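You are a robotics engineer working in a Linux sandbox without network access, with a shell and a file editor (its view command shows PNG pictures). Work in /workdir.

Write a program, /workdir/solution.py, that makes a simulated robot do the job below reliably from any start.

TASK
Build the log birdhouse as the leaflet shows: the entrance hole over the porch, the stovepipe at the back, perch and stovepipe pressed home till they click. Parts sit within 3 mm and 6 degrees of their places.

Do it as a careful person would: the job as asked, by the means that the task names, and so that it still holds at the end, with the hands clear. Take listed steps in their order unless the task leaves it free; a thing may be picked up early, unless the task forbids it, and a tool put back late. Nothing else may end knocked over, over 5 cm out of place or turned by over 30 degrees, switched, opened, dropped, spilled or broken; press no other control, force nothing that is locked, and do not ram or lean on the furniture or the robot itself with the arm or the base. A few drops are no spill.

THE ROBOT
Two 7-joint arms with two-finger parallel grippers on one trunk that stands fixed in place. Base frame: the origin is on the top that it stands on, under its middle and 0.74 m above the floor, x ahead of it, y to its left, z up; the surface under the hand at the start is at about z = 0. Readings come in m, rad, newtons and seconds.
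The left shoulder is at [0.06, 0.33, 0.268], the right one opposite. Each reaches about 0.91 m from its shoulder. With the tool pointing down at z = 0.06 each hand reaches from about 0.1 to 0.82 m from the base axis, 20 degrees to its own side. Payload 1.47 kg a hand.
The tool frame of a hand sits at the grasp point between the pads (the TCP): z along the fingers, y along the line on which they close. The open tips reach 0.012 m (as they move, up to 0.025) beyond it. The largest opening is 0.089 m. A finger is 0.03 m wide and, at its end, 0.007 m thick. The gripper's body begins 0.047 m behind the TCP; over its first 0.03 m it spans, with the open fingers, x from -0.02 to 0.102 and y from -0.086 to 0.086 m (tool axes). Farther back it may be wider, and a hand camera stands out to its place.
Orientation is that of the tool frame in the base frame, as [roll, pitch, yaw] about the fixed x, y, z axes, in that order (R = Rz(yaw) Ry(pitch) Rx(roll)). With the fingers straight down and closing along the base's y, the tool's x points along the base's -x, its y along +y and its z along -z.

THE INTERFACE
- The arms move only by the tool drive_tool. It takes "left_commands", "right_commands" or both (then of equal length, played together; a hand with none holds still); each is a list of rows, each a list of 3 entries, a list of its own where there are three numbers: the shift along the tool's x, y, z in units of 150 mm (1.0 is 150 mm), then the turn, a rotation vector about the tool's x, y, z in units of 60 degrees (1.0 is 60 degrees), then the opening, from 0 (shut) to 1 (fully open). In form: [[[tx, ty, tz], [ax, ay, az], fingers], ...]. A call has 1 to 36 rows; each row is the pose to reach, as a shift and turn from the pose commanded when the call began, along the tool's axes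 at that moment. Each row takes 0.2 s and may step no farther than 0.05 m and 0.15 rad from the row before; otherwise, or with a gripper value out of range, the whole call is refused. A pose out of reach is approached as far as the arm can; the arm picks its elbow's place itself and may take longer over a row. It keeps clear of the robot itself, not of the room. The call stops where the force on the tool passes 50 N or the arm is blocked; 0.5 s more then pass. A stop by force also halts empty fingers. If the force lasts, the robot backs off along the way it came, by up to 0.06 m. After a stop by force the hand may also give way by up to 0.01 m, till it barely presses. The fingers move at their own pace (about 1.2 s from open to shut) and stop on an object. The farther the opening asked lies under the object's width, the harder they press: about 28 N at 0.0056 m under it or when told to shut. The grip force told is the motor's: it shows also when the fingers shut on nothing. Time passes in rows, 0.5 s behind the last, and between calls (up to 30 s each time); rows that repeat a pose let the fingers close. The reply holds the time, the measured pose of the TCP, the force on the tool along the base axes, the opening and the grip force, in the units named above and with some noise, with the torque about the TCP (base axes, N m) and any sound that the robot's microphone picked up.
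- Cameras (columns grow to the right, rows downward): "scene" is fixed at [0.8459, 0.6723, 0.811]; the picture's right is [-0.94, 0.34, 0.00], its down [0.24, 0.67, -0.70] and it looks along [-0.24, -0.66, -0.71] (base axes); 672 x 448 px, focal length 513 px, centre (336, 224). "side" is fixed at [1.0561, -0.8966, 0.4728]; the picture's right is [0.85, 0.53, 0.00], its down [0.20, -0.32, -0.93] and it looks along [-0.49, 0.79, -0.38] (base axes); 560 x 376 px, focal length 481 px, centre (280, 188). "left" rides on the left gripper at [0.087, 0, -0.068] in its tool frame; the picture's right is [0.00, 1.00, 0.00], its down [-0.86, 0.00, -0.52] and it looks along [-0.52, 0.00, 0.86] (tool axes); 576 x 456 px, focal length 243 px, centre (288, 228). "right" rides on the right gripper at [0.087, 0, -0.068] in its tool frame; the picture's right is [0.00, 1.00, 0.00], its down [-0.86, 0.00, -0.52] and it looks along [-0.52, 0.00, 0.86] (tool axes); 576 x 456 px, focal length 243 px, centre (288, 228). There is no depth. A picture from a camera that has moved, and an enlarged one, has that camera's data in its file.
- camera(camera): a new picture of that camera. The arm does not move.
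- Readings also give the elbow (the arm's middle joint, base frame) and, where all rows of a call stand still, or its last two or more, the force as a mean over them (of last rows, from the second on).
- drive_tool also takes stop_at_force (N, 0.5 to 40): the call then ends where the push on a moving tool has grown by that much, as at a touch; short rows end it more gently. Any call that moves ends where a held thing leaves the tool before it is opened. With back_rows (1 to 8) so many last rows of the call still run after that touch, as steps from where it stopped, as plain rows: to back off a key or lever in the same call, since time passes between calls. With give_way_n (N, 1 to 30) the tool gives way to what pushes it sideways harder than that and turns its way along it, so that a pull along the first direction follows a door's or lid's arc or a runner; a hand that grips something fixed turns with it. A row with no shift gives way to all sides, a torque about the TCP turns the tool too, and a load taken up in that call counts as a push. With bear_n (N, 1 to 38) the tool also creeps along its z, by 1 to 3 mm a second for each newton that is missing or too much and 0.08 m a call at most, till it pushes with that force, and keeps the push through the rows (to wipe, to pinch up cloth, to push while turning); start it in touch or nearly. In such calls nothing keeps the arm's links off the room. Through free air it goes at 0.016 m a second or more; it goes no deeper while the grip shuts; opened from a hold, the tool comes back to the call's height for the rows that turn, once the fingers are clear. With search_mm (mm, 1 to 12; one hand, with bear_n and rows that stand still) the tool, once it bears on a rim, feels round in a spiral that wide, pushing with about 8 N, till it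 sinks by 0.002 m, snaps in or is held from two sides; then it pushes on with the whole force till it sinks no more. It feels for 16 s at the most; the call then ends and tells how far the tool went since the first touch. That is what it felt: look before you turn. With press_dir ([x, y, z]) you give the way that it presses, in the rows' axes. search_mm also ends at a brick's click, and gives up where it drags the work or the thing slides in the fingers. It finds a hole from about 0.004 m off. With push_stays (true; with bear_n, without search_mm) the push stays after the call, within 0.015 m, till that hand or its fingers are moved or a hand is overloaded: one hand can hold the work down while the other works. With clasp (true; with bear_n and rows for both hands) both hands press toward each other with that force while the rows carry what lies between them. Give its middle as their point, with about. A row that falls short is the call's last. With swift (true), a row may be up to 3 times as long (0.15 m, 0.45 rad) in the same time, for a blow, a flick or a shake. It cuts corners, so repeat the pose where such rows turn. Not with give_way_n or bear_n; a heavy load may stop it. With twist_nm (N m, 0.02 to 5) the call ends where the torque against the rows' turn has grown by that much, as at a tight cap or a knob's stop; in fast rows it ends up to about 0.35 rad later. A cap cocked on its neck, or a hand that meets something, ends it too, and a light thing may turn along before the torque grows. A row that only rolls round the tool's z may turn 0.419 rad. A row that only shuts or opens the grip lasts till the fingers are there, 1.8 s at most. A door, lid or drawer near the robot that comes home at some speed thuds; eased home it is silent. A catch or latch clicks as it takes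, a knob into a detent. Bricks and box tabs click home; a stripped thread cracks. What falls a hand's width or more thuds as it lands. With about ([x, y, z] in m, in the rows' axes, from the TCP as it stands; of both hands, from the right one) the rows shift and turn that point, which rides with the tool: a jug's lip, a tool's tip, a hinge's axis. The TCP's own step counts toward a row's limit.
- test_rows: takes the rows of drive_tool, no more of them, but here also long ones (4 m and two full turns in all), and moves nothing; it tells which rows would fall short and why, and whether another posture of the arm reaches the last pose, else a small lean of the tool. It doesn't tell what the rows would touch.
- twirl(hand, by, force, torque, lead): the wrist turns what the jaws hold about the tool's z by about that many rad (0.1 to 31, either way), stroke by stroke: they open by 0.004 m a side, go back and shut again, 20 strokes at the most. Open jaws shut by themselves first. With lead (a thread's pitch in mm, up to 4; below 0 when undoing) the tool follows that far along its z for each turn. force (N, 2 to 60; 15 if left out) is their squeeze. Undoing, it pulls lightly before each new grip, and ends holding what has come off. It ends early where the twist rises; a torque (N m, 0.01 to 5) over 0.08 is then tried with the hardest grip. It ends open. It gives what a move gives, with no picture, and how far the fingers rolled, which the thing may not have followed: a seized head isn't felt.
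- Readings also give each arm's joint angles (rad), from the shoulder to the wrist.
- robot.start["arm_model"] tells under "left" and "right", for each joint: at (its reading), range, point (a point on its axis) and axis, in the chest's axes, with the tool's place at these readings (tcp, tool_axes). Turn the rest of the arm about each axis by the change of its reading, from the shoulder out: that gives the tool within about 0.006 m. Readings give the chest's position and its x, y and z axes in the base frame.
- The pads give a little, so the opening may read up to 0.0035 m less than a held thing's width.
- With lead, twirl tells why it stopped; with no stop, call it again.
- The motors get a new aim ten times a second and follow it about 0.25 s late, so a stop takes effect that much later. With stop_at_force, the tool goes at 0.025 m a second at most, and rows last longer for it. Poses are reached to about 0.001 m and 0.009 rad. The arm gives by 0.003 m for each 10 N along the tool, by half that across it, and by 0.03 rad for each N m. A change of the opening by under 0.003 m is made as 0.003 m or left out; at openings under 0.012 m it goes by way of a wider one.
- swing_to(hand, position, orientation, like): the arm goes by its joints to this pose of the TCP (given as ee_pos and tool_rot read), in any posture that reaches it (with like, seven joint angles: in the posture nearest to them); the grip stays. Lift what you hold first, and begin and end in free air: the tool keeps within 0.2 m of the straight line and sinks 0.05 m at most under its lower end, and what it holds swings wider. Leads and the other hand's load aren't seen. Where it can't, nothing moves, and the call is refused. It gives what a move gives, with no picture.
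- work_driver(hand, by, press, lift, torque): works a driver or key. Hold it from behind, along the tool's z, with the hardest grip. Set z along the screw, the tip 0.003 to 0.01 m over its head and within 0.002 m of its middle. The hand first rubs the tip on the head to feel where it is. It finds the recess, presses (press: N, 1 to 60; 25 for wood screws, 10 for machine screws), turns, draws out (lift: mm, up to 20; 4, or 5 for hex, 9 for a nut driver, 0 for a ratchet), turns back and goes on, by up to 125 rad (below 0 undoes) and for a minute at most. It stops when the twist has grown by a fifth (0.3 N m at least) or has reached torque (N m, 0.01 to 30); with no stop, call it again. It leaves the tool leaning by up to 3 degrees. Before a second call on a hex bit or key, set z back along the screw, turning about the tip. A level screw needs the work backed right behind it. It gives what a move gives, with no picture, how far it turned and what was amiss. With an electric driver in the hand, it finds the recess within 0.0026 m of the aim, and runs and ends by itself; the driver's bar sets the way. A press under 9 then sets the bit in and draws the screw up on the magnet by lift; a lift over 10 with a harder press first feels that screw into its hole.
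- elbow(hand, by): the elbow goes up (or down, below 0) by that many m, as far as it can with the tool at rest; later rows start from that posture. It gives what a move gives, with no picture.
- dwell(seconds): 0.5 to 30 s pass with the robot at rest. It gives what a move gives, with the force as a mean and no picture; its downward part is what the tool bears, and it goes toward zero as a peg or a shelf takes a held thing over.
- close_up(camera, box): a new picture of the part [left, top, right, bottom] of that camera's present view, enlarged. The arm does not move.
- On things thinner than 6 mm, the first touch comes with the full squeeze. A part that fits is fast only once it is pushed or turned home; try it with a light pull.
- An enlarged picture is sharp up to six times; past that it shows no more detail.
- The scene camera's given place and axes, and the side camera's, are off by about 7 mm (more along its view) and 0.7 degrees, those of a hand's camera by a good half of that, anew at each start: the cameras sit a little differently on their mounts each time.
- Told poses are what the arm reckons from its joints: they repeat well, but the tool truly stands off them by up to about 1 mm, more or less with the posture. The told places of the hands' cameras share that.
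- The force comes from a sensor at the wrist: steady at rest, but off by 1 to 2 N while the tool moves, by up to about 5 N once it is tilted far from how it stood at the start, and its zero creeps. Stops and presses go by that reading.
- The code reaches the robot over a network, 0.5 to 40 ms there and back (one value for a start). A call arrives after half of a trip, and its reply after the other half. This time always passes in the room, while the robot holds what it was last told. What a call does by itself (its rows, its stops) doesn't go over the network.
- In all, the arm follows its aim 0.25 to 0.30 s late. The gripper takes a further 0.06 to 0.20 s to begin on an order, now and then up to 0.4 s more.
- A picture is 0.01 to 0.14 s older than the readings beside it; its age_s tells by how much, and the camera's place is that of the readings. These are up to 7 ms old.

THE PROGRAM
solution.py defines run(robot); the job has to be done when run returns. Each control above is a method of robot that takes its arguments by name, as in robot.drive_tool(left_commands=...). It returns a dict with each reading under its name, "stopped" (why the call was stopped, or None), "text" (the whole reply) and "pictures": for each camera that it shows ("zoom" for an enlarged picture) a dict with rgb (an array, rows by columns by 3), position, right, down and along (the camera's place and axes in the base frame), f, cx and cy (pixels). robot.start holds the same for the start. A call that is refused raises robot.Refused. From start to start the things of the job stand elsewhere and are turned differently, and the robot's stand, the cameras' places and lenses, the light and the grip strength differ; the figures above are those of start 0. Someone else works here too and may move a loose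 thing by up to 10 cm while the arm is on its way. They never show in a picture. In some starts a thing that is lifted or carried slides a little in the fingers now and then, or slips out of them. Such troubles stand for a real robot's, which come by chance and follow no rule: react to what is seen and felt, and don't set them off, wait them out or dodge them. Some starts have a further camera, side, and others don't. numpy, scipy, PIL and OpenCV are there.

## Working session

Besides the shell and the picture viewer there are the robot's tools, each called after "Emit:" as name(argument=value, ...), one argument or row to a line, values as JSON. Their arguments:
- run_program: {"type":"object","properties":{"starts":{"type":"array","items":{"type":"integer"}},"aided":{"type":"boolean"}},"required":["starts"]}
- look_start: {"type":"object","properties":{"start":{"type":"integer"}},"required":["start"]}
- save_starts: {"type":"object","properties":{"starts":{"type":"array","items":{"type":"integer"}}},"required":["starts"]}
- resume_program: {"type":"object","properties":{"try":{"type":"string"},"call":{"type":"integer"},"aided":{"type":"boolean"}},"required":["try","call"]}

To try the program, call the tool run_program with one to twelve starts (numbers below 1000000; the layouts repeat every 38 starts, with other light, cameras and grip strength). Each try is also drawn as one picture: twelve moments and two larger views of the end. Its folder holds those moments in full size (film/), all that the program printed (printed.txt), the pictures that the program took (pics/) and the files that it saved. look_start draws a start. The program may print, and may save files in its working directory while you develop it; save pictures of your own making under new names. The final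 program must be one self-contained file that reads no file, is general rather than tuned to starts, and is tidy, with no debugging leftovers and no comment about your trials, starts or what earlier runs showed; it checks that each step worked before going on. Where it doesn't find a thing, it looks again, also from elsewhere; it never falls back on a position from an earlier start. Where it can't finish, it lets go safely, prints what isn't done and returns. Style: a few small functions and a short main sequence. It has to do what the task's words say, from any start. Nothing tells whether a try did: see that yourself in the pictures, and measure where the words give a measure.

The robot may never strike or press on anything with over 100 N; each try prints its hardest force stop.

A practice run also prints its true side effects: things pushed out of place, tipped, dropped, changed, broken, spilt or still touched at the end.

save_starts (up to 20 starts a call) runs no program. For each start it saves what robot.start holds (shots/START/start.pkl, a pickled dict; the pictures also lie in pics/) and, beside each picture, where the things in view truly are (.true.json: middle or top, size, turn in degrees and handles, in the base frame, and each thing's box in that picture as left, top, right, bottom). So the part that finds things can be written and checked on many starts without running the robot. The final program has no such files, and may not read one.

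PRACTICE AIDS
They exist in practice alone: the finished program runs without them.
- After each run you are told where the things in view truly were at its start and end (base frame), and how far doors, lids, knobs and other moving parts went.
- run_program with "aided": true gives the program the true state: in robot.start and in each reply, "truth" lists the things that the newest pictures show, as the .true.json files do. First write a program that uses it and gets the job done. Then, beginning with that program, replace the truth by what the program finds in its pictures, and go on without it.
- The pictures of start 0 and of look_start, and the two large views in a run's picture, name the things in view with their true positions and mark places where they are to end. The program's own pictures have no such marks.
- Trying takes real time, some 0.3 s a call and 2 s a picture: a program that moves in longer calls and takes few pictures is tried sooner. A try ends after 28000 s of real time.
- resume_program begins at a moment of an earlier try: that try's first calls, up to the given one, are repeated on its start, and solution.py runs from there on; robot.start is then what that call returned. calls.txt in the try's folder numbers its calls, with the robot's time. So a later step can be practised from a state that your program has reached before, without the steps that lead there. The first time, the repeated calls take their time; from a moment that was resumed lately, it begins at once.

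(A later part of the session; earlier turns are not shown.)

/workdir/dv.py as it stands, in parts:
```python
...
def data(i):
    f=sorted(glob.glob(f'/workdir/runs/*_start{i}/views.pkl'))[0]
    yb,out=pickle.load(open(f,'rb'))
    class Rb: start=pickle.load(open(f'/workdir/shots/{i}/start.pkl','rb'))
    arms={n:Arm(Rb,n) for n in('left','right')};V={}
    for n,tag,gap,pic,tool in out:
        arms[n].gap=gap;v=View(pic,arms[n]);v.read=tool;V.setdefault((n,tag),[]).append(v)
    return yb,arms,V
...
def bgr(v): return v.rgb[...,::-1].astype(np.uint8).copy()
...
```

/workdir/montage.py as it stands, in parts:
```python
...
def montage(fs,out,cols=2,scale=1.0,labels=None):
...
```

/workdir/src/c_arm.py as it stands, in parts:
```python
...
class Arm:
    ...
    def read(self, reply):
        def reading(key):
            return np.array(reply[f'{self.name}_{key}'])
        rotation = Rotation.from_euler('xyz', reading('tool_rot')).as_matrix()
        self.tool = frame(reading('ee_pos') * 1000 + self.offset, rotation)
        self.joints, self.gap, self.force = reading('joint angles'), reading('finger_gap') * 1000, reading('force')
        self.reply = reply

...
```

```bash
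cd /workdir && ls -la . src dev runs && cat build.py && cat src/a_geom.py
```

```text
.:
total 172
drwxr-xr-x  9 agent agent  4096 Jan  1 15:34 .
drwxr-xr-x 22 root  root   4096 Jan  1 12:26 ..
-rw-r--r--  1 agent agent   244 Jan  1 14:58 build.py
-rw-r--r--  1 agent agent  1241 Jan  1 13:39 colstat.py
-rw-r--r--  1 agent agent  2459 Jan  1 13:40 core0.py
drwxr-xr-x  2 agent agent  4096 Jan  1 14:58 dev
-rw-r--r--  1 agent agent  1341 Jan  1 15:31 dv.py
-rw-r--r--  1 agent agent   731 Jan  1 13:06 kin.py
-rw-r--r--  1 agent agent  2180 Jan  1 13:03 lib0.py
-rw-r--r--  1 agent agent  2898 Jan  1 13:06 lib1.py
-rw-r--r--  1 agent agent  1161 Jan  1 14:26 m3.py
-rw-r--r--  1 agent agent   854 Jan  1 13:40 m_base.py
-rw-r--r--  1 agent agent   730 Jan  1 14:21 m_grip.py
-rw-r--r--  1 agent agent  2308 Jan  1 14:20 m_parts.py
-rw-r--r--  1 agent agent  1606 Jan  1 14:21 m_parts2.py
-rw-r--r--  1 agent agent   768 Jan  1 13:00 montage.py
-rw-r--r--  1 agent agent   457 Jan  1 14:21 mount0.pkl
drwxr-xr-x  2 agent agent  4096 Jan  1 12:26 pics
drwxr-xr-x 22 agent agent  4096 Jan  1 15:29 runs
-rw-r--r--  1 agent agent  3121 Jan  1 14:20 shapefit.py
drwxr-xr-x 22 agent agent  4096 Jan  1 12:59 shots
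-rw-r--r--  1 agent agent 27160 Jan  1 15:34 sol.py
-rw-r--r--  1 agent agent 27160 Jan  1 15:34 solution.py
drwxr-xr-x  2 agent agent  4096 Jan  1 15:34 src
drwxr-xr-x  3 agent agent  4096 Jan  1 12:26 start0
-rw-r--r--  1 agent agent  1179 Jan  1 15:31 t_col.py
-rw-r--r--  1 agent agent   781 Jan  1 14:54 t_ik.py
-rw-r--r--  1 agent agent   709 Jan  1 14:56 t_ik2.py
-rw-r--r--  1 agent agent   400 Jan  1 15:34 t_s.py
-rw-r--r--  1 agent agent  1139 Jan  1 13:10 tools.py
drwxr-xr-x  2 agent agent  4096 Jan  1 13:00 v

dev:
total 12
drwxr-xr-x 2 agent agent 4096 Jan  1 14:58 .
drwxr-xr-x 9 agent agent 4096 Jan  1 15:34 ..
-rw-r--r-- 1 agent agent 1474 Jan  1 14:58 collect.py

runs:
total 88
drwxr-xr-x 22 agent agent 4096 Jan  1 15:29 .
drwxr-xr-x  9 agent agent 4096 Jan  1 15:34 ..
drwxr-xr-x  4 agent agent 4096 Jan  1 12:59 002_start0
drwxr-xr-x  4 agent agent 4096 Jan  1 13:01 003_start0
drwxr-xr-x  4 agent agent 4096 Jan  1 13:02 004_start0
drwxr-xr-x  4 agent agent 4096 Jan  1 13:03 005_start0
drwxr-xr-x  4 agent agent 4096 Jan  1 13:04 006_start0
drwxr-xr-x  4 agent agent 4096 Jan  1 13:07 007_start0
drwxr-xr-x  4 agent agent 4096 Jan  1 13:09 008_start0
drwxr-xr-x  4 agent agent 4096 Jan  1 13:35 009_start0
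drwxr-xr-x  4 agent agent 4096 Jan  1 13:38 010_start0
drwxr-xr-x  4 agent agent 4096 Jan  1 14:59 011_start0
drwxr-xr-x  4 agent agent 4096 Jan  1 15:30 012_start11
drwxr-xr-x  4 agent agent 4096 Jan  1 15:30 012_start15
drwxr-xr-x  4 agent agent 4096 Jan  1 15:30 012_start16
drwxr-xr-x  4 agent agent 4096 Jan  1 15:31 012_start18
drwxr-xr-x  4 agent agent 4096 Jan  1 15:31 012_start2
drwxr-xr-x  4 agent agent 4096 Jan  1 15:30 012_start3
drwxr-xr-x  4 agent agent 4096 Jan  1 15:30 012_start4
drwxr-xr-x  4 agent agent 4096 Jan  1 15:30 012_start7
drwxr-xr-x  4 agent agent 4096 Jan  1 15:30 012_start8
drwxr-xr-x  4 agent agent 4096 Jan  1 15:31 012_start9

src:
total 40
drwxr-xr-x 2 agent agent 4096 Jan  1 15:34 .
drwxr-xr-x 9 agent agent 4096 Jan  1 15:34 ..
-rw-r--r-- 1 agent agent 6343 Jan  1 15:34 a_geom.py
-rw-r--r-- 1 agent agent 8101 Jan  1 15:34 b_view.py
-rw-r--r-- 1 agent agent 5187 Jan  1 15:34 b_zsearch.py
-rw-r--r-- 1 agent agent 7529 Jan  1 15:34 c_arm.py
import sys,glob
src=''.join(open(f).read() for f in sorted(glob.glob('/workdir/src/*.py')))
open('/workdir/sol.py','w').write(src)
for t in sys.argv[1:]: src+='\n'+open(f'/workdir/dev/{t}.py').read()
open('/workdir/solution.py','w').write(src)
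"""Builds the log birdhouse with two arms, guided by the cameras on their hands.

Lengths are in mm and angles in degrees (joint angles in rad); poses are 4 x 4 matrices.
"""
import functools
import itertools

import cv2
import numpy as np
from numpy.linalg import inv, norm
from scipy.spatial import ConvexHull
from scipy.spatial.transform import Rotation


class Trouble(Exception):
    """A step did not go as it should have."""


# ---------------------------------------------------------------- poses

def frame(position=(0, 0, 0), rotation=np.eye(3)):
    pose = np.eye(4)
    pose[:3, :3], pose[:3, 3] = rotation, position
    return pose


def shift(x=0, y=0, z=0):
    return frame((x, y, z))


def twist(six):
    """The pose made of three shifts and a rotation vector."""
    return frame(six[:3], Rotation.from_rotvec(six[3:], degrees=True).as_matrix())


def untwist(pose):
    return np.r_[pose[:3, 3], Rotation.from_matrix(pose[:3, :3]).as_rotvec(degrees=True)]


def turn(axis, angle):
    return twist(np.eye(6)[3 + 'xyz'.index(axis)] * angle)


def carry(pose, points):
    """The points in the outer frame; the pose may be a stack of poses."""
    return points @ np.swapaxes(pose[..., :3, :3], -1, -2) + pose[..., None, :3, 3]


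def apart(first, second):
    """Distance and angle between two poses."""
    step = untwist(inv(first) @ second)
    return norm(step[:3]), norm(step[3:])


def ramp(value, low, high):
    return np.clip((value - low) / (high - low), 0, 1)


DOWN = turn('x', 180)


# ---------------------------------------------------------------- shapes
# A shape is a list of convex solids, each given by its corners and its colour.

CIRCLE = np.linspace(0, 2 * np.pi, 36, endpoint=False)


def lathe(*profile):
    """A solid round the x axis, from pairs of x and radius."""
    return np.array([(x, r * np.cos(a), r * np.sin(a)) for x, r in profile for a in CIRCLE])


def post(x, y, *profile):
    """A solid round an upright axis, from pairs of z and radius."""
    return lathe(*profile)[:, [1, 2, 0]] + (x, y, 0)


def box(xs, ys, zs):
    return np.array(list(itertools.product(xs, ys, zs)), float)


def bar(xs, section):
    """A solid along x, from the y and z of its section's corners."""
    return np.array([(x, y, z) for x in xs for y, z in section], float)


def billet(xs, low, high):
    """A length of round log, sawn flat at two heights."""
    z = np.clip(11 * np.sin(CIRCLE), low, high)
    return bar(xs, np.c_[np.sign(np.cos(CIRCLE)) * np.sqrt(121 - z * z), z])


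def notched(colour, low):
    floor = max(low, -5.25)
    return ([(billet((-70, 70), floor, 5.25), colour)]
            + [(billet(xs, low, 10.5), colour) for xs in ((-70, -59.7), (-36.3, 36.3), (59.7, 70))]
            + [(post(x, 0, (5.25, 3.7)), 'hole') for x in (-PIN, PIN)])


def fingertip(gap):
    """How far the fingertips reach beyond the TCP."""
    return np.sqrt(55 ** 2 - (gap / 2 - 9) ** 2) - 30.1


def pads(gap):
    tip = fingertip(gap)
    arc = [(11 + 4 * np.sin(a), tip - 4 + 4 * np.cos(a)) for a in CIRCLE[:10:3]] + [(15, tip - 39)]
    return [(np.array([(s * x, side * y, z) for x, z in arc for s in (-1, 1) for y in (gap / 2, gap / 2 + 6.5)]),
             'black') for side in (-1, 1)]


def hand(gap):
    tip, y = fingertip(gap), gap / 2
    knuckle = (52 + 0.41 * gap, -36 - 0.35 * gap)
    finger = [bar((-11, 11), [(y + 2, tip - 10), (y + 13, tip - 10), (y + 32, tip - 58), (y + 2, tip - 58)]),
              bar((-15, 15), [(y + 1, tip - 39), (y + 17, tip - 39), (27, -60), (12, -60)]),
              bar((-8, 8), [(y + 20, tip - 50), knuckle, (50, -85), (y + 20, -60)])]
    body = [np.r_[box((-20, 28), (-50, 50), [-47]), box((-38, 38), (-48, 48), [-150])],
            box((-45, 45), (-45, 45), (-290, -150)), box((-57, -30), (-20, 20), (-122, -84)),
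            np.r_[box((76, 106), (-12, 12), (-96, -64)), box([38], (-6, 6), (-126, -112))]]
    return pads(gap) + [(solid, 'black') for solid in finger + [f * (1, -1, 1) for f in finger] + body]


PIN, PORCH, PEG, RIDGE = 48, 100, -55, 89
BOARD = -11.5
SHAPES = {
    'base': [(post(PORCH, 0, (0, 4.1)), 'hole')]
            + [(post(x, y, (0, 2.7), (78, 2.7), (81, 1.8)), 'bark') for x in (-PIN, PIN) for y in (-PIN, PIN)],
    'leaflet': [(bar((0, -1.5), [(-225, 0), (225, 0), (-225, 296), (225, 296)]) @ turn('y', 27)[:3, :3], 'paper')],
    'sill': notched('pale', 0),
    'log': notched('bark', -10.5),
    'gable': [(billet((-70, 70), -10.5, 9.8), 'bark'),
              (bar((-4.9, 4.9), [(-70, 9.8), (-70, 10.9), (0, 68.7), (70, 10.9), (70, 9.8)])[:, [1, 0, 2]], 'plank')],
    'roof': [(bar((-78, 78), [(s * 83.2, 3.4), (s * 79.8, -0.7), (0, 69.6), (0, 76.5)]), 'green') for s in (-1, 1)]
            + [(bar((-81.8, 81.8), [(s * y, z) for s in (-1, 1) for y, z in ((8, 68.5), (8, 86), (5, RIDGE))]), 'bark'),
               (post(PEG, 0, (RIDGE, 3.2), (RIDGE + 8, 2.6)), 'peg')],
    'perch': [(lathe((-9.7, 3), (-7.3, 4), (0, 4)), 'bark'), (lathe((0, 7.9), (6, 7.1)), 'bark'),
              (lathe((0, 7.1), (62, 7.1)), 'bark'), (lathe((61.5, 7.5), (65, 11), (69.3, 11), (70.8, 8.7)), 'bark')],
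    'stovepipe': [(lathe((0, 8), (9, 8)), 'steel'), (lathe((9, 7.5), (27.6, 7.5)), 'steel'),
                  (lathe((27.6, 11.6), (28.7, 11.6), (36.2, 0.4)), 'steel')],
}
ENTRANCE = [(lathe((y, 14))[:, [1, 0, 2]] + (0, 0, 26.3), 'rim') for y in (-4.9, 4.9)]


def skin(shape, spacing):
    """Points spread over the surface of a shape."""
    points = []
    for corners, colour in shape:
        if colour == 'hole':
            continue
        low, high = corners.min(0), corners.max(0)
        step = max(spacing, (high - low).min() / 10)
        axes = [np.linspace(a, b, int((b - a) / step) + 2) for a, b in zip(low, high)]
        grid = np.stack(np.meshgrid(*axes), -1).reshape(-1, 3)
        planes = ConvexHull(corners).equations
        depth = (grid @ planes[:, :3].T + planes[:, 3]).max(1)
        points += [corners, grid[(depth < step / 4) & (depth > -step * 0.9)]]
    return np.concatenate(points)


@functools.cache
def part_skin(kind):
    return skin(SHAPES[kind], 1.4)


@functools.cache
def hand_skin(gap):
    return skin(hand(gap), 3)


class Part:
    def __init__(self, kind, pose):
        self.kind, self.pose, self.shape = kind, pose, SHAPES[kind]
        self.name, self.placed = kind, False
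```

```bash
cd /workdir && cat src/b_view.py src/b_zsearch.py
```

```text
# ---------------------------------------------------------------- fitting shapes to pictures

LENS = np.array([[0, -0.8557, -0.5174, 86.6], [1, 0, 0, 0], [0, -0.5174, 0.8557, -66.4], [0, 0, 0, 1]])


class View:
    """A picture from a hand's camera, with the pose that the tool had."""

    def __init__(self, picture, arm):
        axes = Rotation.from_matrix(np.transpose([picture[k] for k in ('right', 'down', 'along')]))
        self.told = frame(np.multiply(picture['position'], 1000), axes.as_matrix()) @ inv(LENS)
        self.arm, self.gap = arm, arm.gap
        self.rgb = picture['rgb'].astype(np.float32)
        self.size = np.array(self.rgb.shape[1::-1])
        self.focus, self.centre = picture['f'], np.array([picture['cx'], picture['cy']]) - 0.5
        self.cover([])

    @property
    def tool(self):
        return shift(*self.arm.offset) @ self.told

    @property
    def camera(self):
        return self.tool @ self.arm.lens

    def project(self, points, camera=None):
        seen = carry(inv(self.camera if camera is None else camera), points)
        return seen[..., :2] / np.maximum(seen[..., 2:], 5) * self.focus + self.centre

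    def cover(self, parts):
        """Notes for each pixel how near the fingers or one of the given parts stand in front of it."""
        self.nearest = np.full(self.size[::-1], 1e4, np.float32)
        solids = [carry(part.pose, corners) for part in parts for corners, _ in part.shape]
        solids = [(norm(s.mean(0) - self.camera[:3, 3]), s) for s in solids]
        solids += [(0, carry(self.tool, corners)) for corners, _ in hand(self.gap)[:9]]
        for distance, corners in sorted(solids, key=lambda s: -s[0]):
            rim = cv2.convexHull(self.project(corners).clip(-3e4, 3e4).astype(np.int32))
            cv2.fillConvexPoly(self.nearest, rim, distance)
        self.nearest = cv2.erode(self.nearest, np.ones((5, 5)))

    def shows(self, points, slack=12):
        return pixels(self.nearest, self.project(points)) > norm(points - self.camera[:3, 3], axis=-1) - slack


def pixels(image, places):
    """The image's values at these places, and zero outside it."""
    places = places.astype(np.float32)
    values = cv2.remap(image, np.atleast_2d(places[..., 0]), np.atleast_2d(places[..., 1]), cv2.INTER_LINEAR)
    return values.reshape(places.shape[:-1] + image.shape[2:])


def outline(view, shape, pose, step=4):
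    """For each solid: its colour, points on its visible outline, their pixels and the outward normals there."""
    eye = carry(inv(pose), view.camera[None, :3, 3])[0]
    rims, found = [], []
    for corners, colour in shape:
        if colour == 'hole' and eye[2] - corners[0, 2] < 0.6 * norm(eye - corners[0]):
            continue
        places = view.project(carry(pose, corners))
        order = cv2.convexHull(places.astype(np.float32), returnPoints=False).ravel()
        order = np.r_[order, order[0]]
        sides = np.diff(places[order], axis=0)
        lengths = norm(sides, axis=1) + 1e-9
        normals = sides[:, ::-1] * (1, -1) / lengths[:, None]
        rims.append((colour, corners[order], lengths, normals, (places[order[1:]] * normals).sum(1)))
    for index, (colour, corners, lengths, normals, _) in enumerate(rims):
        ends = np.r_[0, np.cumsum(lengths)]
        stations = np.linspace(0, ends[-1], int(np.clip(ends[-1] / step, 12, 250)), endpoint=False) + 1e-3
        points = np.transpose([np.interp(stations, ends, corners[:, k]) for k in range(3)])
        places = view.project(carry(pose, points))
        outward = normals[np.minimum(np.searchsorted(ends, stations), len(normals)) - 1]
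        keep = ((places > 5) & (places < view.size - 6)).all(1)
        if colour != 'black':
            keep &= view.shows(carry(pose, points))
        for other, (its_colour, _, _, its_normals, bounds) in enumerate(rims):
            if other > index or (other < index and its_colour == colour):
                margin = 0.7 if other > index else -0.1
                keep &= ((places + outward * margin) @ its_normals.T - bounds).max(1) > (0 if other > index else 0.1)
        if keep.any():
            found.append((colour, points[keep], places[keep], outward[keep]))
    return found


# How a colour stands out from what lies behind it, as weights on the logarithms of red, green and blue.
CONTRAST = {'bark': (1, -1, 0), 'hole': (0, -0.3, 0), 'black': (0, -0.3, 0), 'pale': (0.5, 0.15, -0.5)}


def edges(view, colour, places, normals, reach):
    """How far along each normal the likeliest edge lies, and how strong it is."""
    steps = np.arange(-reach - 1.25, reach + 1.3, 0.5)
    rgb = pixels(view.rgb, places[:, None] + normals[:, None] * steps[:, None])
    drop = np.log(rgb[:, :-3] + 20) - np.log(rgb[:, 3:] + 20)
    strength = norm(rgb[:, :-3] - rgb[:, 3:], axis=2)
    likely = norm(drop, axis=2)
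    if colour in CONTRAST:
        likely = np.minimum(likely, 0.25 * likely + 4 * np.maximum(drop @ CONTRAST[colour], 0))
    offsets = (steps[3:] + steps[:-3]) / 2
    peaks = (strength[:, 1:-1] >= strength[:, :-2]) & (strength[:, 1:-1] >= strength[:, 2:])
    merit = likely[:, 1:-1] * peaks * np.exp(-0.5 * (offsets[1:-1] / reach) ** 2)
    rows, best = np.arange(len(places)), merit.argmax(1) + 1
    before, peak, after = (strength[rows, best + k] for k in (-1, 0, 1))
    fine = np.clip((after - before) / (4 * np.maximum(2 * peak - before - after, 1e-3)), -0.25, 0.25)
    return offsets[best] + fine, likely[rows, best] * peaks[rows, best - 1]


def matches(view, shape, pose, reach):
    """Outline points, the edge pixels found for them, their normals and weights; None if nothing is in view."""
    found = []
    for colour, points, places, normals in outline(view, shape, pose):
        offset, strength = edges(view, colour, places, normals, reach)
        found.append((points, places + normals * offset[:, None], normals, ramp(strength, 0.06, 0.25)))
    return [np.concatenate(column) for column in zip(*found)] or None


def settle(scene, spread, reaches):
    """Finds the parameters, near zero by their spread, for which the outlines lie on the pictures' edges.

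    scene(parameters) lists the outlines as (view, camera pose, shape, pose).
    """
    spread = np.array(spread, float)
    values = np.zeros(len(spread))
    for reach in reaches:
        found = [matches(view, shape, view.camera @ inv(camera) @ pose, reach)
                 for view, camera, shape, pose in scene(values)]
        if not any(found):
            break
        weights = np.concatenate([match[3] for match in found if match])

        def misses(trial):
            return np.concatenate([((view.project(carry(pose, match[0]), camera) - match[1]) * match[2]).sum(1)
                                   for (view, camera, _, pose), match in zip(scene(trial), found) if match])

        miss = misses(values)
        slopes = np.transpose([misses(values + step) - miss for step in np.eye(len(values)) * 0.01]) / 0.01
        change = np.zeros(len(values))
        for scale in (1, 0.5, 0.3, 0.2):
            trust = weights / (1 + ((miss + slopes @ change) / (scale * reach)) ** 2) / reach ** 2
            change = -np.linalg.solve(slopes.T * trust @ slopes + np.diag(spread ** -2),
                                      slopes.T * trust @ miss + values / spread ** 2)
        values = values + change
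    return values


def align(shape, pose, views, spread, reaches=(6, 4, 3, 2, 1.5)):
    """The pose near the given one that the views show; the spread is along and about the shape's own axes."""
    return pose @ twist(settle(lambda six: [(v, v.camera, shape, pose @ twist(six)) for v in views], spread, reaches))


def support(shape, pose, views, least=40):
    """The share of the shape's visible outline that lies on edges."""
    marks = [ramp(strength, 0.05, 0.15) * (np.abs(offset) < 1.1)
             for view in views for colour, _, places, normals in outline(view, shape, pose)
             for offset, strength in [edges(view, colour, places, normals, 2)]]
    return sum(mark.sum() for mark in marks) / max(sum(map(len, marks)), least)


# ---------------------------------------------------------------- searching pictures for parts

def hues(rgb):
    """Redness, yellowness and brightness."""
    red, green, blue = np.moveaxis(np.log(rgb + 12), -1, 0)
    return np.stack([red - green, green - blue, green], -1)


def level(xs, ys, z):
    return np.stack(np.broadcast_arrays(xs[:, None], ys[None], float(z)), -1)


def board_colour(views):
    """The commonest hues in the middle of the table."""
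    middle = level(np.arange(380, 700, 5), np.arange(-400, 400, 5), 10)
    return np.median(np.concatenate([hues(pixels(v.rgb, v.project(middle)))[v.shows(middle)] for v in views]), 0)


@functools.lru_cache(24)
def tints(view):
    """How well each pixel fits each material, judged against the colour of the board."""
    red, yellow, light = np.moveaxis(hues(view.rgb) - view.arm.board_colour.astype(np.float32), -1, 0)
    bark, green = ramp(red, 0.06, 0.18), ramp(-red, 0.14, 0.24)
    return {'bark': bark, 'green': green, 'dark': ramp(-light, 0.5, 1.0), 'plank': ramp(yellow - red, 0.03, 0.14) * (1 - green),
            'pale': ramp(light, 0.04, 0.2) * (1 - bark) * (1 - green), 'grey': ramp(-yellow, 0.04, 0.11) * (1 - green)}


# Patches on and beside each part, mirrored in y: material, height over the table, weight, range of x, range of y.
PATCHES = {
    'base': [('bark', z, 0.15, (x - 3, x + 3), (45, 51)) for x in (-PIN, PIN) for z in (25, 45, 65)]
            + [('dark', 20, 0.5, (97, 103), (0, 3)), ('dark', 20, -0.5, (85, 112), (8, 20)),
               ('bark', 20, -1, (-35, 35), (0, 35))],
    'leaflet': [('grey', 8, 0.4, (-8, -2), (0, 222)), ('green', 0, 0.3, (3, 12), (0, 222)),
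                ('grey', 60, 0.3, (-36, -26), (205, 222)), ('grey', 60, -0.3, (-36, -26), (229, 246))],
    'roof': [('bark', 94, 0.6, (-80, 80), (0, 6)), ('green', 50, 0.4, (-74, 74), (28, 50)),
             ('bark', 94, -0.5, (-100, 100), (18, 30)), ('bark', 94, -0.15, (90, 100), (0, 6)),
             ('bark', 94, -0.15, (-100, -90), (0, 6))],
    'gable': [('plank', 40, 0.4, (-54, 54), (0, 4)), ('plank', 70, 0.4, (-18, 18), (0, 4)),
              ('bark', 18, 0.4, (-68, 68), (6, 11)), ('plank', 70, -0.3, (30, 70), (0, 4)),
              ('plank', 70, -0.3, (-70, -30), (0, 4))],
    'log': [('bark', 17, 1, (-68, 68), (0, 8)), ('bark', 17, -0.5, (-68, 68), (14, 19)),
            ('bark', 17, -0.15, (74, 82), (0, 8)), ('bark', 17, -0.15, (-82, -74), (0, 8))],
    'sill': [('pale', 14, 1, (-68, 68), (0, 8)), ('pale', 10, -0.6, (-68, 68), (13, 17)),
             ('pale', 12, -0.15, (73, 80), (0, 8)), ('pale', 12, -0.15, (-80, -73), (0, 8))],
    'perch': [('bark', 18, 0.8, (-4, 68), (0, 5)), ('bark', 19, 0.2, (63, 70), (6, 10)),
              ('bark', 18, -0.6, (-10, 55), (10, 14)), ('bark', 18, -0.15, (74, 80), (0, 8)),
              ('bark', 18, -0.15, (-20, -13), (0, 6))],
    'stovepipe': [('grey', 17, 1, (1, 31), (0, 6)), ('grey', 17, -0.6, (-10, 42), (14, 20)),
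                  ('grey', 17, -0.2, (-10, -4), (0, 8)), ('grey', 17, -0.2, (39, 45), (0, 8))],
}
RESTING = {'base': 20, 'leaflet': 0, 'roof': 9, 'gable': 19.5, 'log': 18, 'sill': 9, 'perch': 17, 'stovepipe': 17}
TABLE = ((220, 790), (-640, 640))


def spots(kind, views, area=TABLE, count=8):
    """The poses on the table, likeliest first, at which the views show the part's colours."""
    reach = max(abs(v) for patch in PATCHES[kind] for v in patch[3] + patch[4]) + 40
    xs, ys = (np.arange(low - reach, high + reach, 2.0) for low, high in area)
    maps = {}
    for z in {patch[1] for patch in PATCHES[kind]}:
        cells = level(xs, ys, z)
        looks = [(v, v.project(cells), v.shows(cells, 0) * norm(cells - v.camera[:3, 3], axis=-1) ** -4) for v in views]
        for tint in {patch[0] for patch in PATCHES[kind] if patch[1] == z}:
            total = sum(pixels(tints(v)[tint], places) * weight for v, places, weight in looks)
            maps[tint, z] = np.float32(total / (sum(weight for _, _, weight in looks) + 1e-12))
    best, best_yaw = np.full((len(xs), len(ys)), -9.0), np.zeros((len(xs), len(ys)))
    half = int(reach / 2)
    for yaw in range(0, 180 if kind in ('log', 'sill', 'gable', 'roof') else 360, 4 if reach > 100 else 10):
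        stencils = {key: np.zeros((2 * half + 1, 2 * half + 1), np.float32) for key in maps}
        for tint, z, weight, along, across in PATCHES[kind]:
            patch = level(np.arange(*along) + 0.5, np.arange(*across) + 0.5, 0).reshape(-1, 3)
            cells = np.rint(carry(turn('z', yaw), np.r_[patch, patch * (1, -1, 1)]) / 2).astype(int) + half
            np.add.at(stencils[tint, z], (cells[:, 0], cells[:, 1]), weight / len(cells))
        score = sum(cv2.filter2D(maps[key], -1, stencils[key], borderType=cv2.BORDER_CONSTANT) for key in maps)
        best_yaw[score > best] = yaw
        best = np.maximum(best, score)
    peaks = (best == cv2.dilate(best, np.ones((11, 11)))) & (best > 0.2)
    rows, columns = np.nonzero(peaks[half:-half, half:-half])
    found = sorted(zip(rows + half, columns + half), key=lambda cell: -best[cell])[:count]
    return [(best[i, j], shift(xs[i], ys[j], RESTING[kind]) @ turn('z', best_yaw[i, j])) for i, j in found]
```

```bash
cd /workdir && cat src/c_arm.py dev/collect.py dv.py montage.py t_s.py
```

```text
# ---------------------------------------------------------------- the arms

class Arm:
    def __init__(self, robot, name):
        self.robot, self.name, self.side = robot, name, 1 if name == 'left' else -1
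        model, chest = robot.start['arm_model'][name], np.multiply(robot.start['chest position'], 1000)
        self.rest, self.axes = np.array(model['at']), np.array(model['axis'])
        self.axes /= norm(self.axes, axis=1)[:, None]
        self.pivots = np.multiply(model['point'], 1000) + chest
        self.rest_tool = frame(np.multiply(model['tcp'], 1000) + chest, np.transpose(model['tool_axes']))
        self.limits = np.transpose(model['range'])
        self.lens, self.offset, self.board_colour = LENS, np.zeros(3), None
        self.read(robot.start)
        self.aim, self.opening = self.tool, self.gap

    def read(self, reply):
        def reading(key):
            return np.array(reply[f'{self.name}_{key}'])
        rotation = Rotation.from_euler('xyz', reading('tool_rot')).as_matrix()
        self.tool = frame(reading('ee_pos') * 1000 + self.offset, rotation)
        self.joints, self.gap, self.force = reading('joint angles'), reading('finger_gap') * 1000, reading('force')
        self.reply = reply

    def chain(self, joints):
        """For rows of joint angles: the tool's pose, and the place and direction of each joint's axis."""
        pose, pivots, axes = np.tile(np.eye(4), (len(joints), 1, 1)), [], []
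        for angles, pivot, axis in zip((joints - self.rest).T, self.pivots, self.axes):
            pivots.append(carry(pose, pivot[None])[:, 0])
            axes.append(pose[:, :3, :3] @ axis)
            step = np.tile(np.eye(4), (len(joints), 1, 1))
            step[:, :3, :3] = Rotation.from_rotvec(angles[:, None] * axis).as_matrix()
            step[:, :3, 3] = pivot - step[:, :3, :3] @ pivot
            pose = pose @ step
        return pose @ self.rest_tool, np.stack(pivots, 1), np.stack(axes, 1)

    def postures(self, poses):
        """Elbow-up joint angles for each pose, and how strained they are (infinitely, where it is out of reach)."""
        out = poses[:, :2, 3] - self.pivots[0, :2]
        joints = np.tile([0, 0.2, 0, 1.7, 0, 1.25, 0], (len(poses), 1))
        joints[:, 0] = np.arctan2(out[:, 1], out[:, 0]) * np.sign(self.axes[0, 2])
        left_over = poses[:, :3, :3].transpose(0, 2, 1) @ self.chain(joints)[0][:, :3, :3]
        joints[:, 6] = -np.arctan2(left_over[:, 1, 0] - left_over[:, 0, 1], left_over[:, 0, 0] + left_over[:, 1, 1])
        joints[:, 6] *= np.sign(self.axes[6] @ self.rest_tool[:3, 2])
        for _ in range(14):
            tool, pivots, axes = self.chain(joints)
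            error = np.c_[(poses[:, :3, 3] - tool[:, :3, 3]) / 300,
                          Rotation.from_matrix(poses[:, :3, :3] @ tool[:, :3, :3].transpose(0, 2, 1)).as_rotvec()]
            rates = np.concatenate([np.cross(axes, tool[:, None, :3, 3] - pivots) / 300, axes], 2)
            rates[:, 2] = 0
            step = np.linalg.solve(rates @ rates.transpose(0, 2, 1) + 0.002 * np.eye(7), rates @ error[..., None])
            joints += step[..., 0].clip(-0.5, 0.5)
        joints[:, 6] = (joints[:, 6] + np.pi) % (2 * np.pi) - np.pi
        fine = (norm(error, axis=1) < 0.01) & ((joints > self.limits[0] + 0.15) & (joints < self.limits[1] - 0.15)).all(1)
        fine &= (joints[:, 1] < 0.86) & (joints[:, 3] > 0.7) & (joints[:, 5] > 0.3) & (np.abs(joints[:, 4]) < 2.2)
        strain = 2 * ramp(joints[:, 1], 0.6, 0.86) + ramp(joints[:, 5], 0.7, 0.3) + 0.1 * np.abs(joints[:, 6])
        return joints, np.where(fine, strain, np.inf)

    def drive(self, poses, opening=None, **options):
        """Plays the poses as rows. Returns whether the robot stopped before their end."""
        self.opening = self.opening if opening is None else opening
        fingers = float(np.clip((self.opening - 0.5) / 88.5, 0, 1))
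        for first in range(0, len(poses), 20):
            steps = [untwist(inv(self.aim) @ pose) for pose in poses[first:first + 20]]
            rows = [[(step[:3] / 150).tolist(), (step[3:] / 60).tolist(), fingers] for step in steps]
            self.read(self.robot.drive_tool(**{self.name + '_commands': rows}, **options))
            self.aim = poses[first:first + 20][-1]
            if self.reply['stopped'] or 'out of reach' in self.reply['text']:
                self.aim = self.tool
                return True
        return False

    def rows(self, start, goal, step=45):
        """Poses on the straight line to the goal."""
        six = untwist(inv(start) @ goal)
        count = int(max(norm(six[:3]) / step, norm(six[3:]) / 7.5)) + 1
        return [start @ twist(six * k / count) for k in range(1, count + 1)]

    def move(self, poses, opening=None, rest=0):
        """Goes through free air, then rests for some rows."""
        if self.drive(poses + poses[-1:] * rest, opening):
            raise Trouble(f'the {self.name} arm was stopped ({self.reply["stopped"] or "out of reach"})')

    def slide(self, goal, opening=None, rest=0):
        self.move(self.rows(self.aim, goal), opening, rest)

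    def feel(self, goal, force=5, step=15):
        """Goes toward the goal till it touches something. Returns how far short of the goal it is."""
        self.drive(self.rows(self.aim, goal, step), stop_at_force=force)
        return norm(goal[:3, 3] - self.tool[:3, 3])

    def grip(self, opening):
        self.drive([self.aim], opening)

    def turns(self, goal):
        """Orientations from here to the goal's, the way round that the joints allow."""
        joints, strain = self.postures(goal[None])
        if np.isinf(strain[0]):
            raise Trouble(f'the {self.name} arm cannot reach that far')
        fine = Rotation.from_matrix(self.chain(np.linspace(self.joints, joints[0], 30))[0][:, :3, :3])
        count = max((fine[1:] * fine[:-1].inv()).magnitude().max() * 29 / 0.12,
                    norm(goal[:2, 3] - self.aim[:2, 3]) / 35)
        return self.chain(np.linspace(self.joints, joints[0], int(count) + 2))[0]

    def swing(self, goal):
        """Goes to the goal by the joints, into the elbow-up posture."""
        like = self.postures(goal[None])[0][0]
        self.read(self.robot.swing_to(hand=self.name, position=((goal[:3, 3] - self.offset) / 1000).tolist(),
                                      orientation=Rotation.from_matrix(goal[:3, :3]).as_euler('xyz').tolist(),
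                                      like=like.tolist()))
        self.aim = goal

    def picture(self):
        view = View(self.robot.camera(camera=self.name)['pictures'][self.name], self)
        self.aim = view.tool
        return view

    def close_up(self, view, points):
        """An enlarged picture of the part of the view that holds the points."""
        places = view.project(points)
        half = view.size * np.clip(((np.ptp(places, axis=0) + 30) / view.size).max(), 0.25, 1) / 2
        middle = np.clip((places.min(0) + places.max(0)) / 2, half, view.size - half)
        corners = np.r_[middle - half, middle + half].astype(int).tolist()
        return View(self.robot.close_up(camera=self.name, box=corners)['pictures']['zoom'], self)


def viewpoint(target, distance, azimuth, elevation):
    """The tool's pose that puts its camera at this distance and bearing from the target."""
    sight = turn('y', -22) @ shift(z=-distance)
    return shift(*target) @ turn('z', azimuth) @ turn('y', 90 - elevation) @ DOWN @ turn('y', 22) @ sight @ turn('y', 22) @ shift(*-LENS[:3, 3])
import pickle
def run(robot):
    ys=[round(t['centre'][1]*1000) for t in robot.start['truth'] if 'notched' in t['name']]
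    yb=max((-50,0,50),key=lambda y:sum(v in(y-200,y-370) for v in ys))
    out=[]
    class Rec:
        start=robot.start;Refused=robot.Refused
        def __getattr__(s,k):
            def f(**kw):
                r=getattr(robot,k)(**kw)
                if k in('camera','close_up'): s.last=list(r['pictures'].values())[0]
                for key in r:
                    if 'leant' in key: print(key)
                return r
            return f
    rec=Rec();arms=[Arm(rec,n) for n in('left','right')]
    def goto(a,T):
        R=a.turns(T);R[:,:3,3]=np.linspace(a.aim[:3,3],T[:3,3],len(R));a.move(list(R[1:-1])+[T],rest=2)
    def snap(a,tag,pts=None):
        v=a.picture();out.append((a.name,tag,a.gap,rec.last,a.tool))
        if pts is not None: a.close_up(v,pts);out.append((a.name,tag+'z',a.gap,rec.last,a.tool))
    park=lambda a:shift(380,a.side*330,260)@turn('z',a.side*90)@DOWN
    for a in arms[::-1]: a.swing(park(a))
    base=shift(465,yb,20)
    for a in arms:
        s=a.side
        for x,y in((440,400),(640,400),(640,190),(440,190)):
            goto(a,viewpoint((x,s*y,0),310,s*90,85));snap(a,'survey')
        for az in(90,0,-90,180):
            goto(a,viewpoint((485,yb,55),215,s*az,68));snap(a,'calib',carry(base,box((-55,108),(-55,55),(0,85))))
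        goto(a,park(a))
    pickle.dump((yb,out),open('views.pkl','wb'))
import pickle,glob,time,json,sys
from montage import montage
exec(open('/workdir/sol.py').read())
np.set_printoptions(precision=2,suppress=True,linewidth=170)
def data(i):
    f=sorted(glob.glob(f'/workdir/runs/*_start{i}/views.pkl'))[0]
    yb,out=pickle.load(open(f,'rb'))
    class Rb: start=pickle.load(open(f'/workdir/shots/{i}/start.pkl','rb'))
    arms={n:Arm(Rb,n) for n in('left','right')};V={}
    for n,tag,gap,pic,tool in out:
        arms[n].gap=gap;v=View(pic,arms[n]);v.read=tool;V.setdefault((n,tag),[]).append(v)
    return yb,arms,V
def truth(i):
    d=json.load(open(f'/workdir/shots/{i}/pics/000_scene.true.json'));return d['things'] if isinstance(d,dict) else d
def bgr(v): return v.rgb[...,::-1].astype(np.uint8).copy()
def draw(v,items,crop=None,im=None):
    im=bgr(v) if im is None else im
    P=[a[2] for sh,T in items for a in outline(v,sh,T)]
    if not P: return im if not crop else cv2.resize(im,(crop,crop))
    P=np.concatenate(P)
    if crop:
        c=(P.max(0)+P.min(0))/2;k=min(6,crop/((P.max(0)-P.min(0)).max()+30))
        im=cv2.warpAffine(im,np.array([[k,0,crop/2-k*c[0]],[0,k,crop/2-k*c[1]]]),(crop,crop),flags=cv2.INTER_CUBIC);P=(P-c)*k+crop/2
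    for p in P: cv2.circle(im,tuple(np.round(p*16).astype(int).tolist()),10,(255,255,0),-1,cv2.LINE_AA,4)
    return im
STARTS=(0,2,3,4,7,8,9,11,15,16,18)
import sys,cv2,numpy as np
def montage(fs,out,cols=2,scale=1.0,labels=None):
    ims=[cv2.imread(f) if isinstance(f,str) else f for f in fs]
    h=max(i.shape[0] for i in ims);w=max(i.shape[1] for i in ims)
    rows=(len(ims)+cols-1)//cols
    M=np.zeros((rows*h,cols*w,3),np.uint8)
    for k,i in enumerate(ims):
        i=i.copy()
        if labels: cv2.putText(i,str(labels[k]),(3,16),0,0.55,(255,255,0),2)
        M[k//cols*h:k//cols*h+i.shape[0],k%cols*w:k%cols*w+i.shape[1]]=i
    if scale!=1: M=cv2.resize(M,None,fx=scale,fy=scale,interpolation=cv2.INTER_AREA if scale<1 else cv2.INTER_CUBIC)
    cv2.imwrite(out,M)
if __name__=='__main__':
    montage(sys.argv[4:],sys.argv[1],int(sys.argv[2]),float(sys.argv[3]),[f.split('/')[-1][:-4] for f in sys.argv[4:]])
exec(open('/workdir/dv.py').read())
for i in STARTS:
    yb,arms,V=data(i)
    for n in arms:
        vs=V[n,'survey'];arms[n].board_colour=board_colour(vs)
        for kind,vv in(('base',vs),('leaflet',vs+V[n,'calib'])):
            t=time.time();S=spots(kind,vv,count=3)
            print(i,yb,n,kind,round(time.time()-t,1),[(round(float(s),2),T[:2,3].round(),untwist(T)[5].round()) for s,T in S])
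```

View /workdir/start0/pics/000_scene.png

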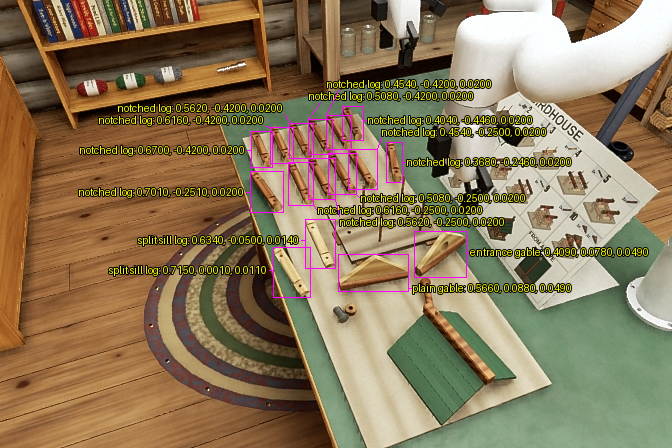

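```bash
cd /workdir && cat > t_v.py <<'EOF'
exec(open('/workdir/dv.py').read())
i=int(sys.argv[1])
yb,arms,V=data(i)
montage([bgr(v) for k in (('left','survey'),('right','survey'),('left','calib')) for v in V[k]],'v/a.png',4,0.8)
EOF
python3 t_v.py 0; cat shots/0/pics/000_scene.true.json | head -50; ls shots/0/pics; cat runs/012_start2/printed.txt | head -30
```

```text
{"time_s": 0.0, "things": [{"name": "split sill log", "centre": [0.715, 0.001, 0.011], "size": [0.14, 0.022, 0.01], "yaw": -82.0, "tilt": 18, "foot_top_z": [0.0, 0.023], "box": [273, 247, 310, 297]}, {"name": "split sill log", "centre": [0.634, -0.05, 0.014], "size": [0.14, 0.022, 0.01], "yaw": 90.0, "tilt": 0, "foot_top_z": [0.009, 0.02], "box": [305, 219, 335, 268]}, {"name": "notched log", "centre": [0.701, -0.251, 0.02], "size": [0.14, 0.022, 0.021], "yaw": 99.0, "tilt": 0, "foot_top_z": [0.009, 0.03], "box": [250, 171, 283, 212]}, {"name": "notched log", "centre": [0.67, -0.42, 0.02], "size": [0.14, 0.022, 0.021], "yaw": 90.0, "tilt": 0, "foot_top_z": [0.009, 0.03], "box": [251, 131, 272, 167]}, {"name": "notched log", "centre": [0.616, -0.25, 0.02], "size": [0.14, 0.022, 0.021], "yaw": 90.0, "tilt": 0, "foot_top_z": [0.009, 0.03], "box": [288, 162, 313, 205]}, {"name": "notched log", "centre": [0.616, -0.42, 0.02], "size": [0.14, 0.022, 0.021], "yaw": 90.0, "tilt": 0, "foot_top_z": [0.009, 0.03], "box": [270, 127, 293, 163]}, {"name": "notched log", "centre": [0.562, -0.25, 0.02], "size": [0.14, 0.022, 0.021], "yaw": 90.0, "tilt": 0, "foot_top_z": [0.009, 0.03], "box": [308, 158, 335, 199]}, {"name": "notched log", "centre": [0.562, -0.42, 0.02], "size": [0.14, 0.022, 0.021], "yaw": 90.0, "tilt": 0, "foot_top_z": [0.009, 0.03], "box": [289, 123, 313, 158]}, {"name": "notched log", "centre": [0.508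, -0.25, 0.02], "size": [0.14, 0.022, 0.021], "yaw": 90.0, "tilt": 0, "foot_top_z": [0.009, 0.03], "box": [328, 153, 356, 194]}, {"name": "notched log", "centre": [0.508, -0.42, 0.02], "size": [0.14, 0.022, 0.021], "yaw": 90.0, "tilt": 0, "foot_top_z": [0.009, 0.03], "box": [308, 119, 332, 154]}, {"name": "notched log", "centre": [0.454, -0.25, 0.02], "size": [0.14, 0.022, 0.021], "yaw": 90.0, "tilt": 0, "foot_top_z": [0.009, 0.03], "box": [348, 149, 377, 189]}, {"name": "notched log", "centre": [0.454, -0.42, 0.02], "size": [0.14, 0.022, 0.021], "yaw": 90.0, "tilt": 0, "foot_top_z": [0.009, 0.03], "box": [326, 115, 351, 149]}, {"name": "notched log", "centre": [0.368, -0.246, 0.02], "size": [0.14, 0.022, 0.021], "yaw": 72.0, "tilt": 0, "foot_top_z": [0.009, 0.03], "box": [386, 142, 402, 182]}, {"name": "notched log", "centre": [0.404, -0.446, 0.02], "size": [0.14, 0.022, 0.021], "yaw": -97.0, "tilt": 0, "foot_top_z": [0.009, 0.03], "box": [342, 106, 363, 140]}, {"name": "entrance gable", "centre": [0.409, 0.078, 0.049], "size": [0.14, 0.022, 0.079], "yaw": -159.0, "tilt": 0, "foot_top_z": [0.009, 0.088], "box": [414, 231, 466, 277]}, {"name": "plain gable", "centre": [0.566, 0.088, 0.049], "size": [0.14, 0.022, 0.079], "yaw": 173.0, "tilt": 0, "foot_top_z": [0.009, 0.088], "box": [338, 254, 408, 291]}]}000_left.json
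000_left.png
000_left.true.json
000_right.json
000_right.png
000_right.true.json
000_scene.json
000_scene.png
000_scene.true.json
000_side.json
000_side.png
000_side.true.json
```

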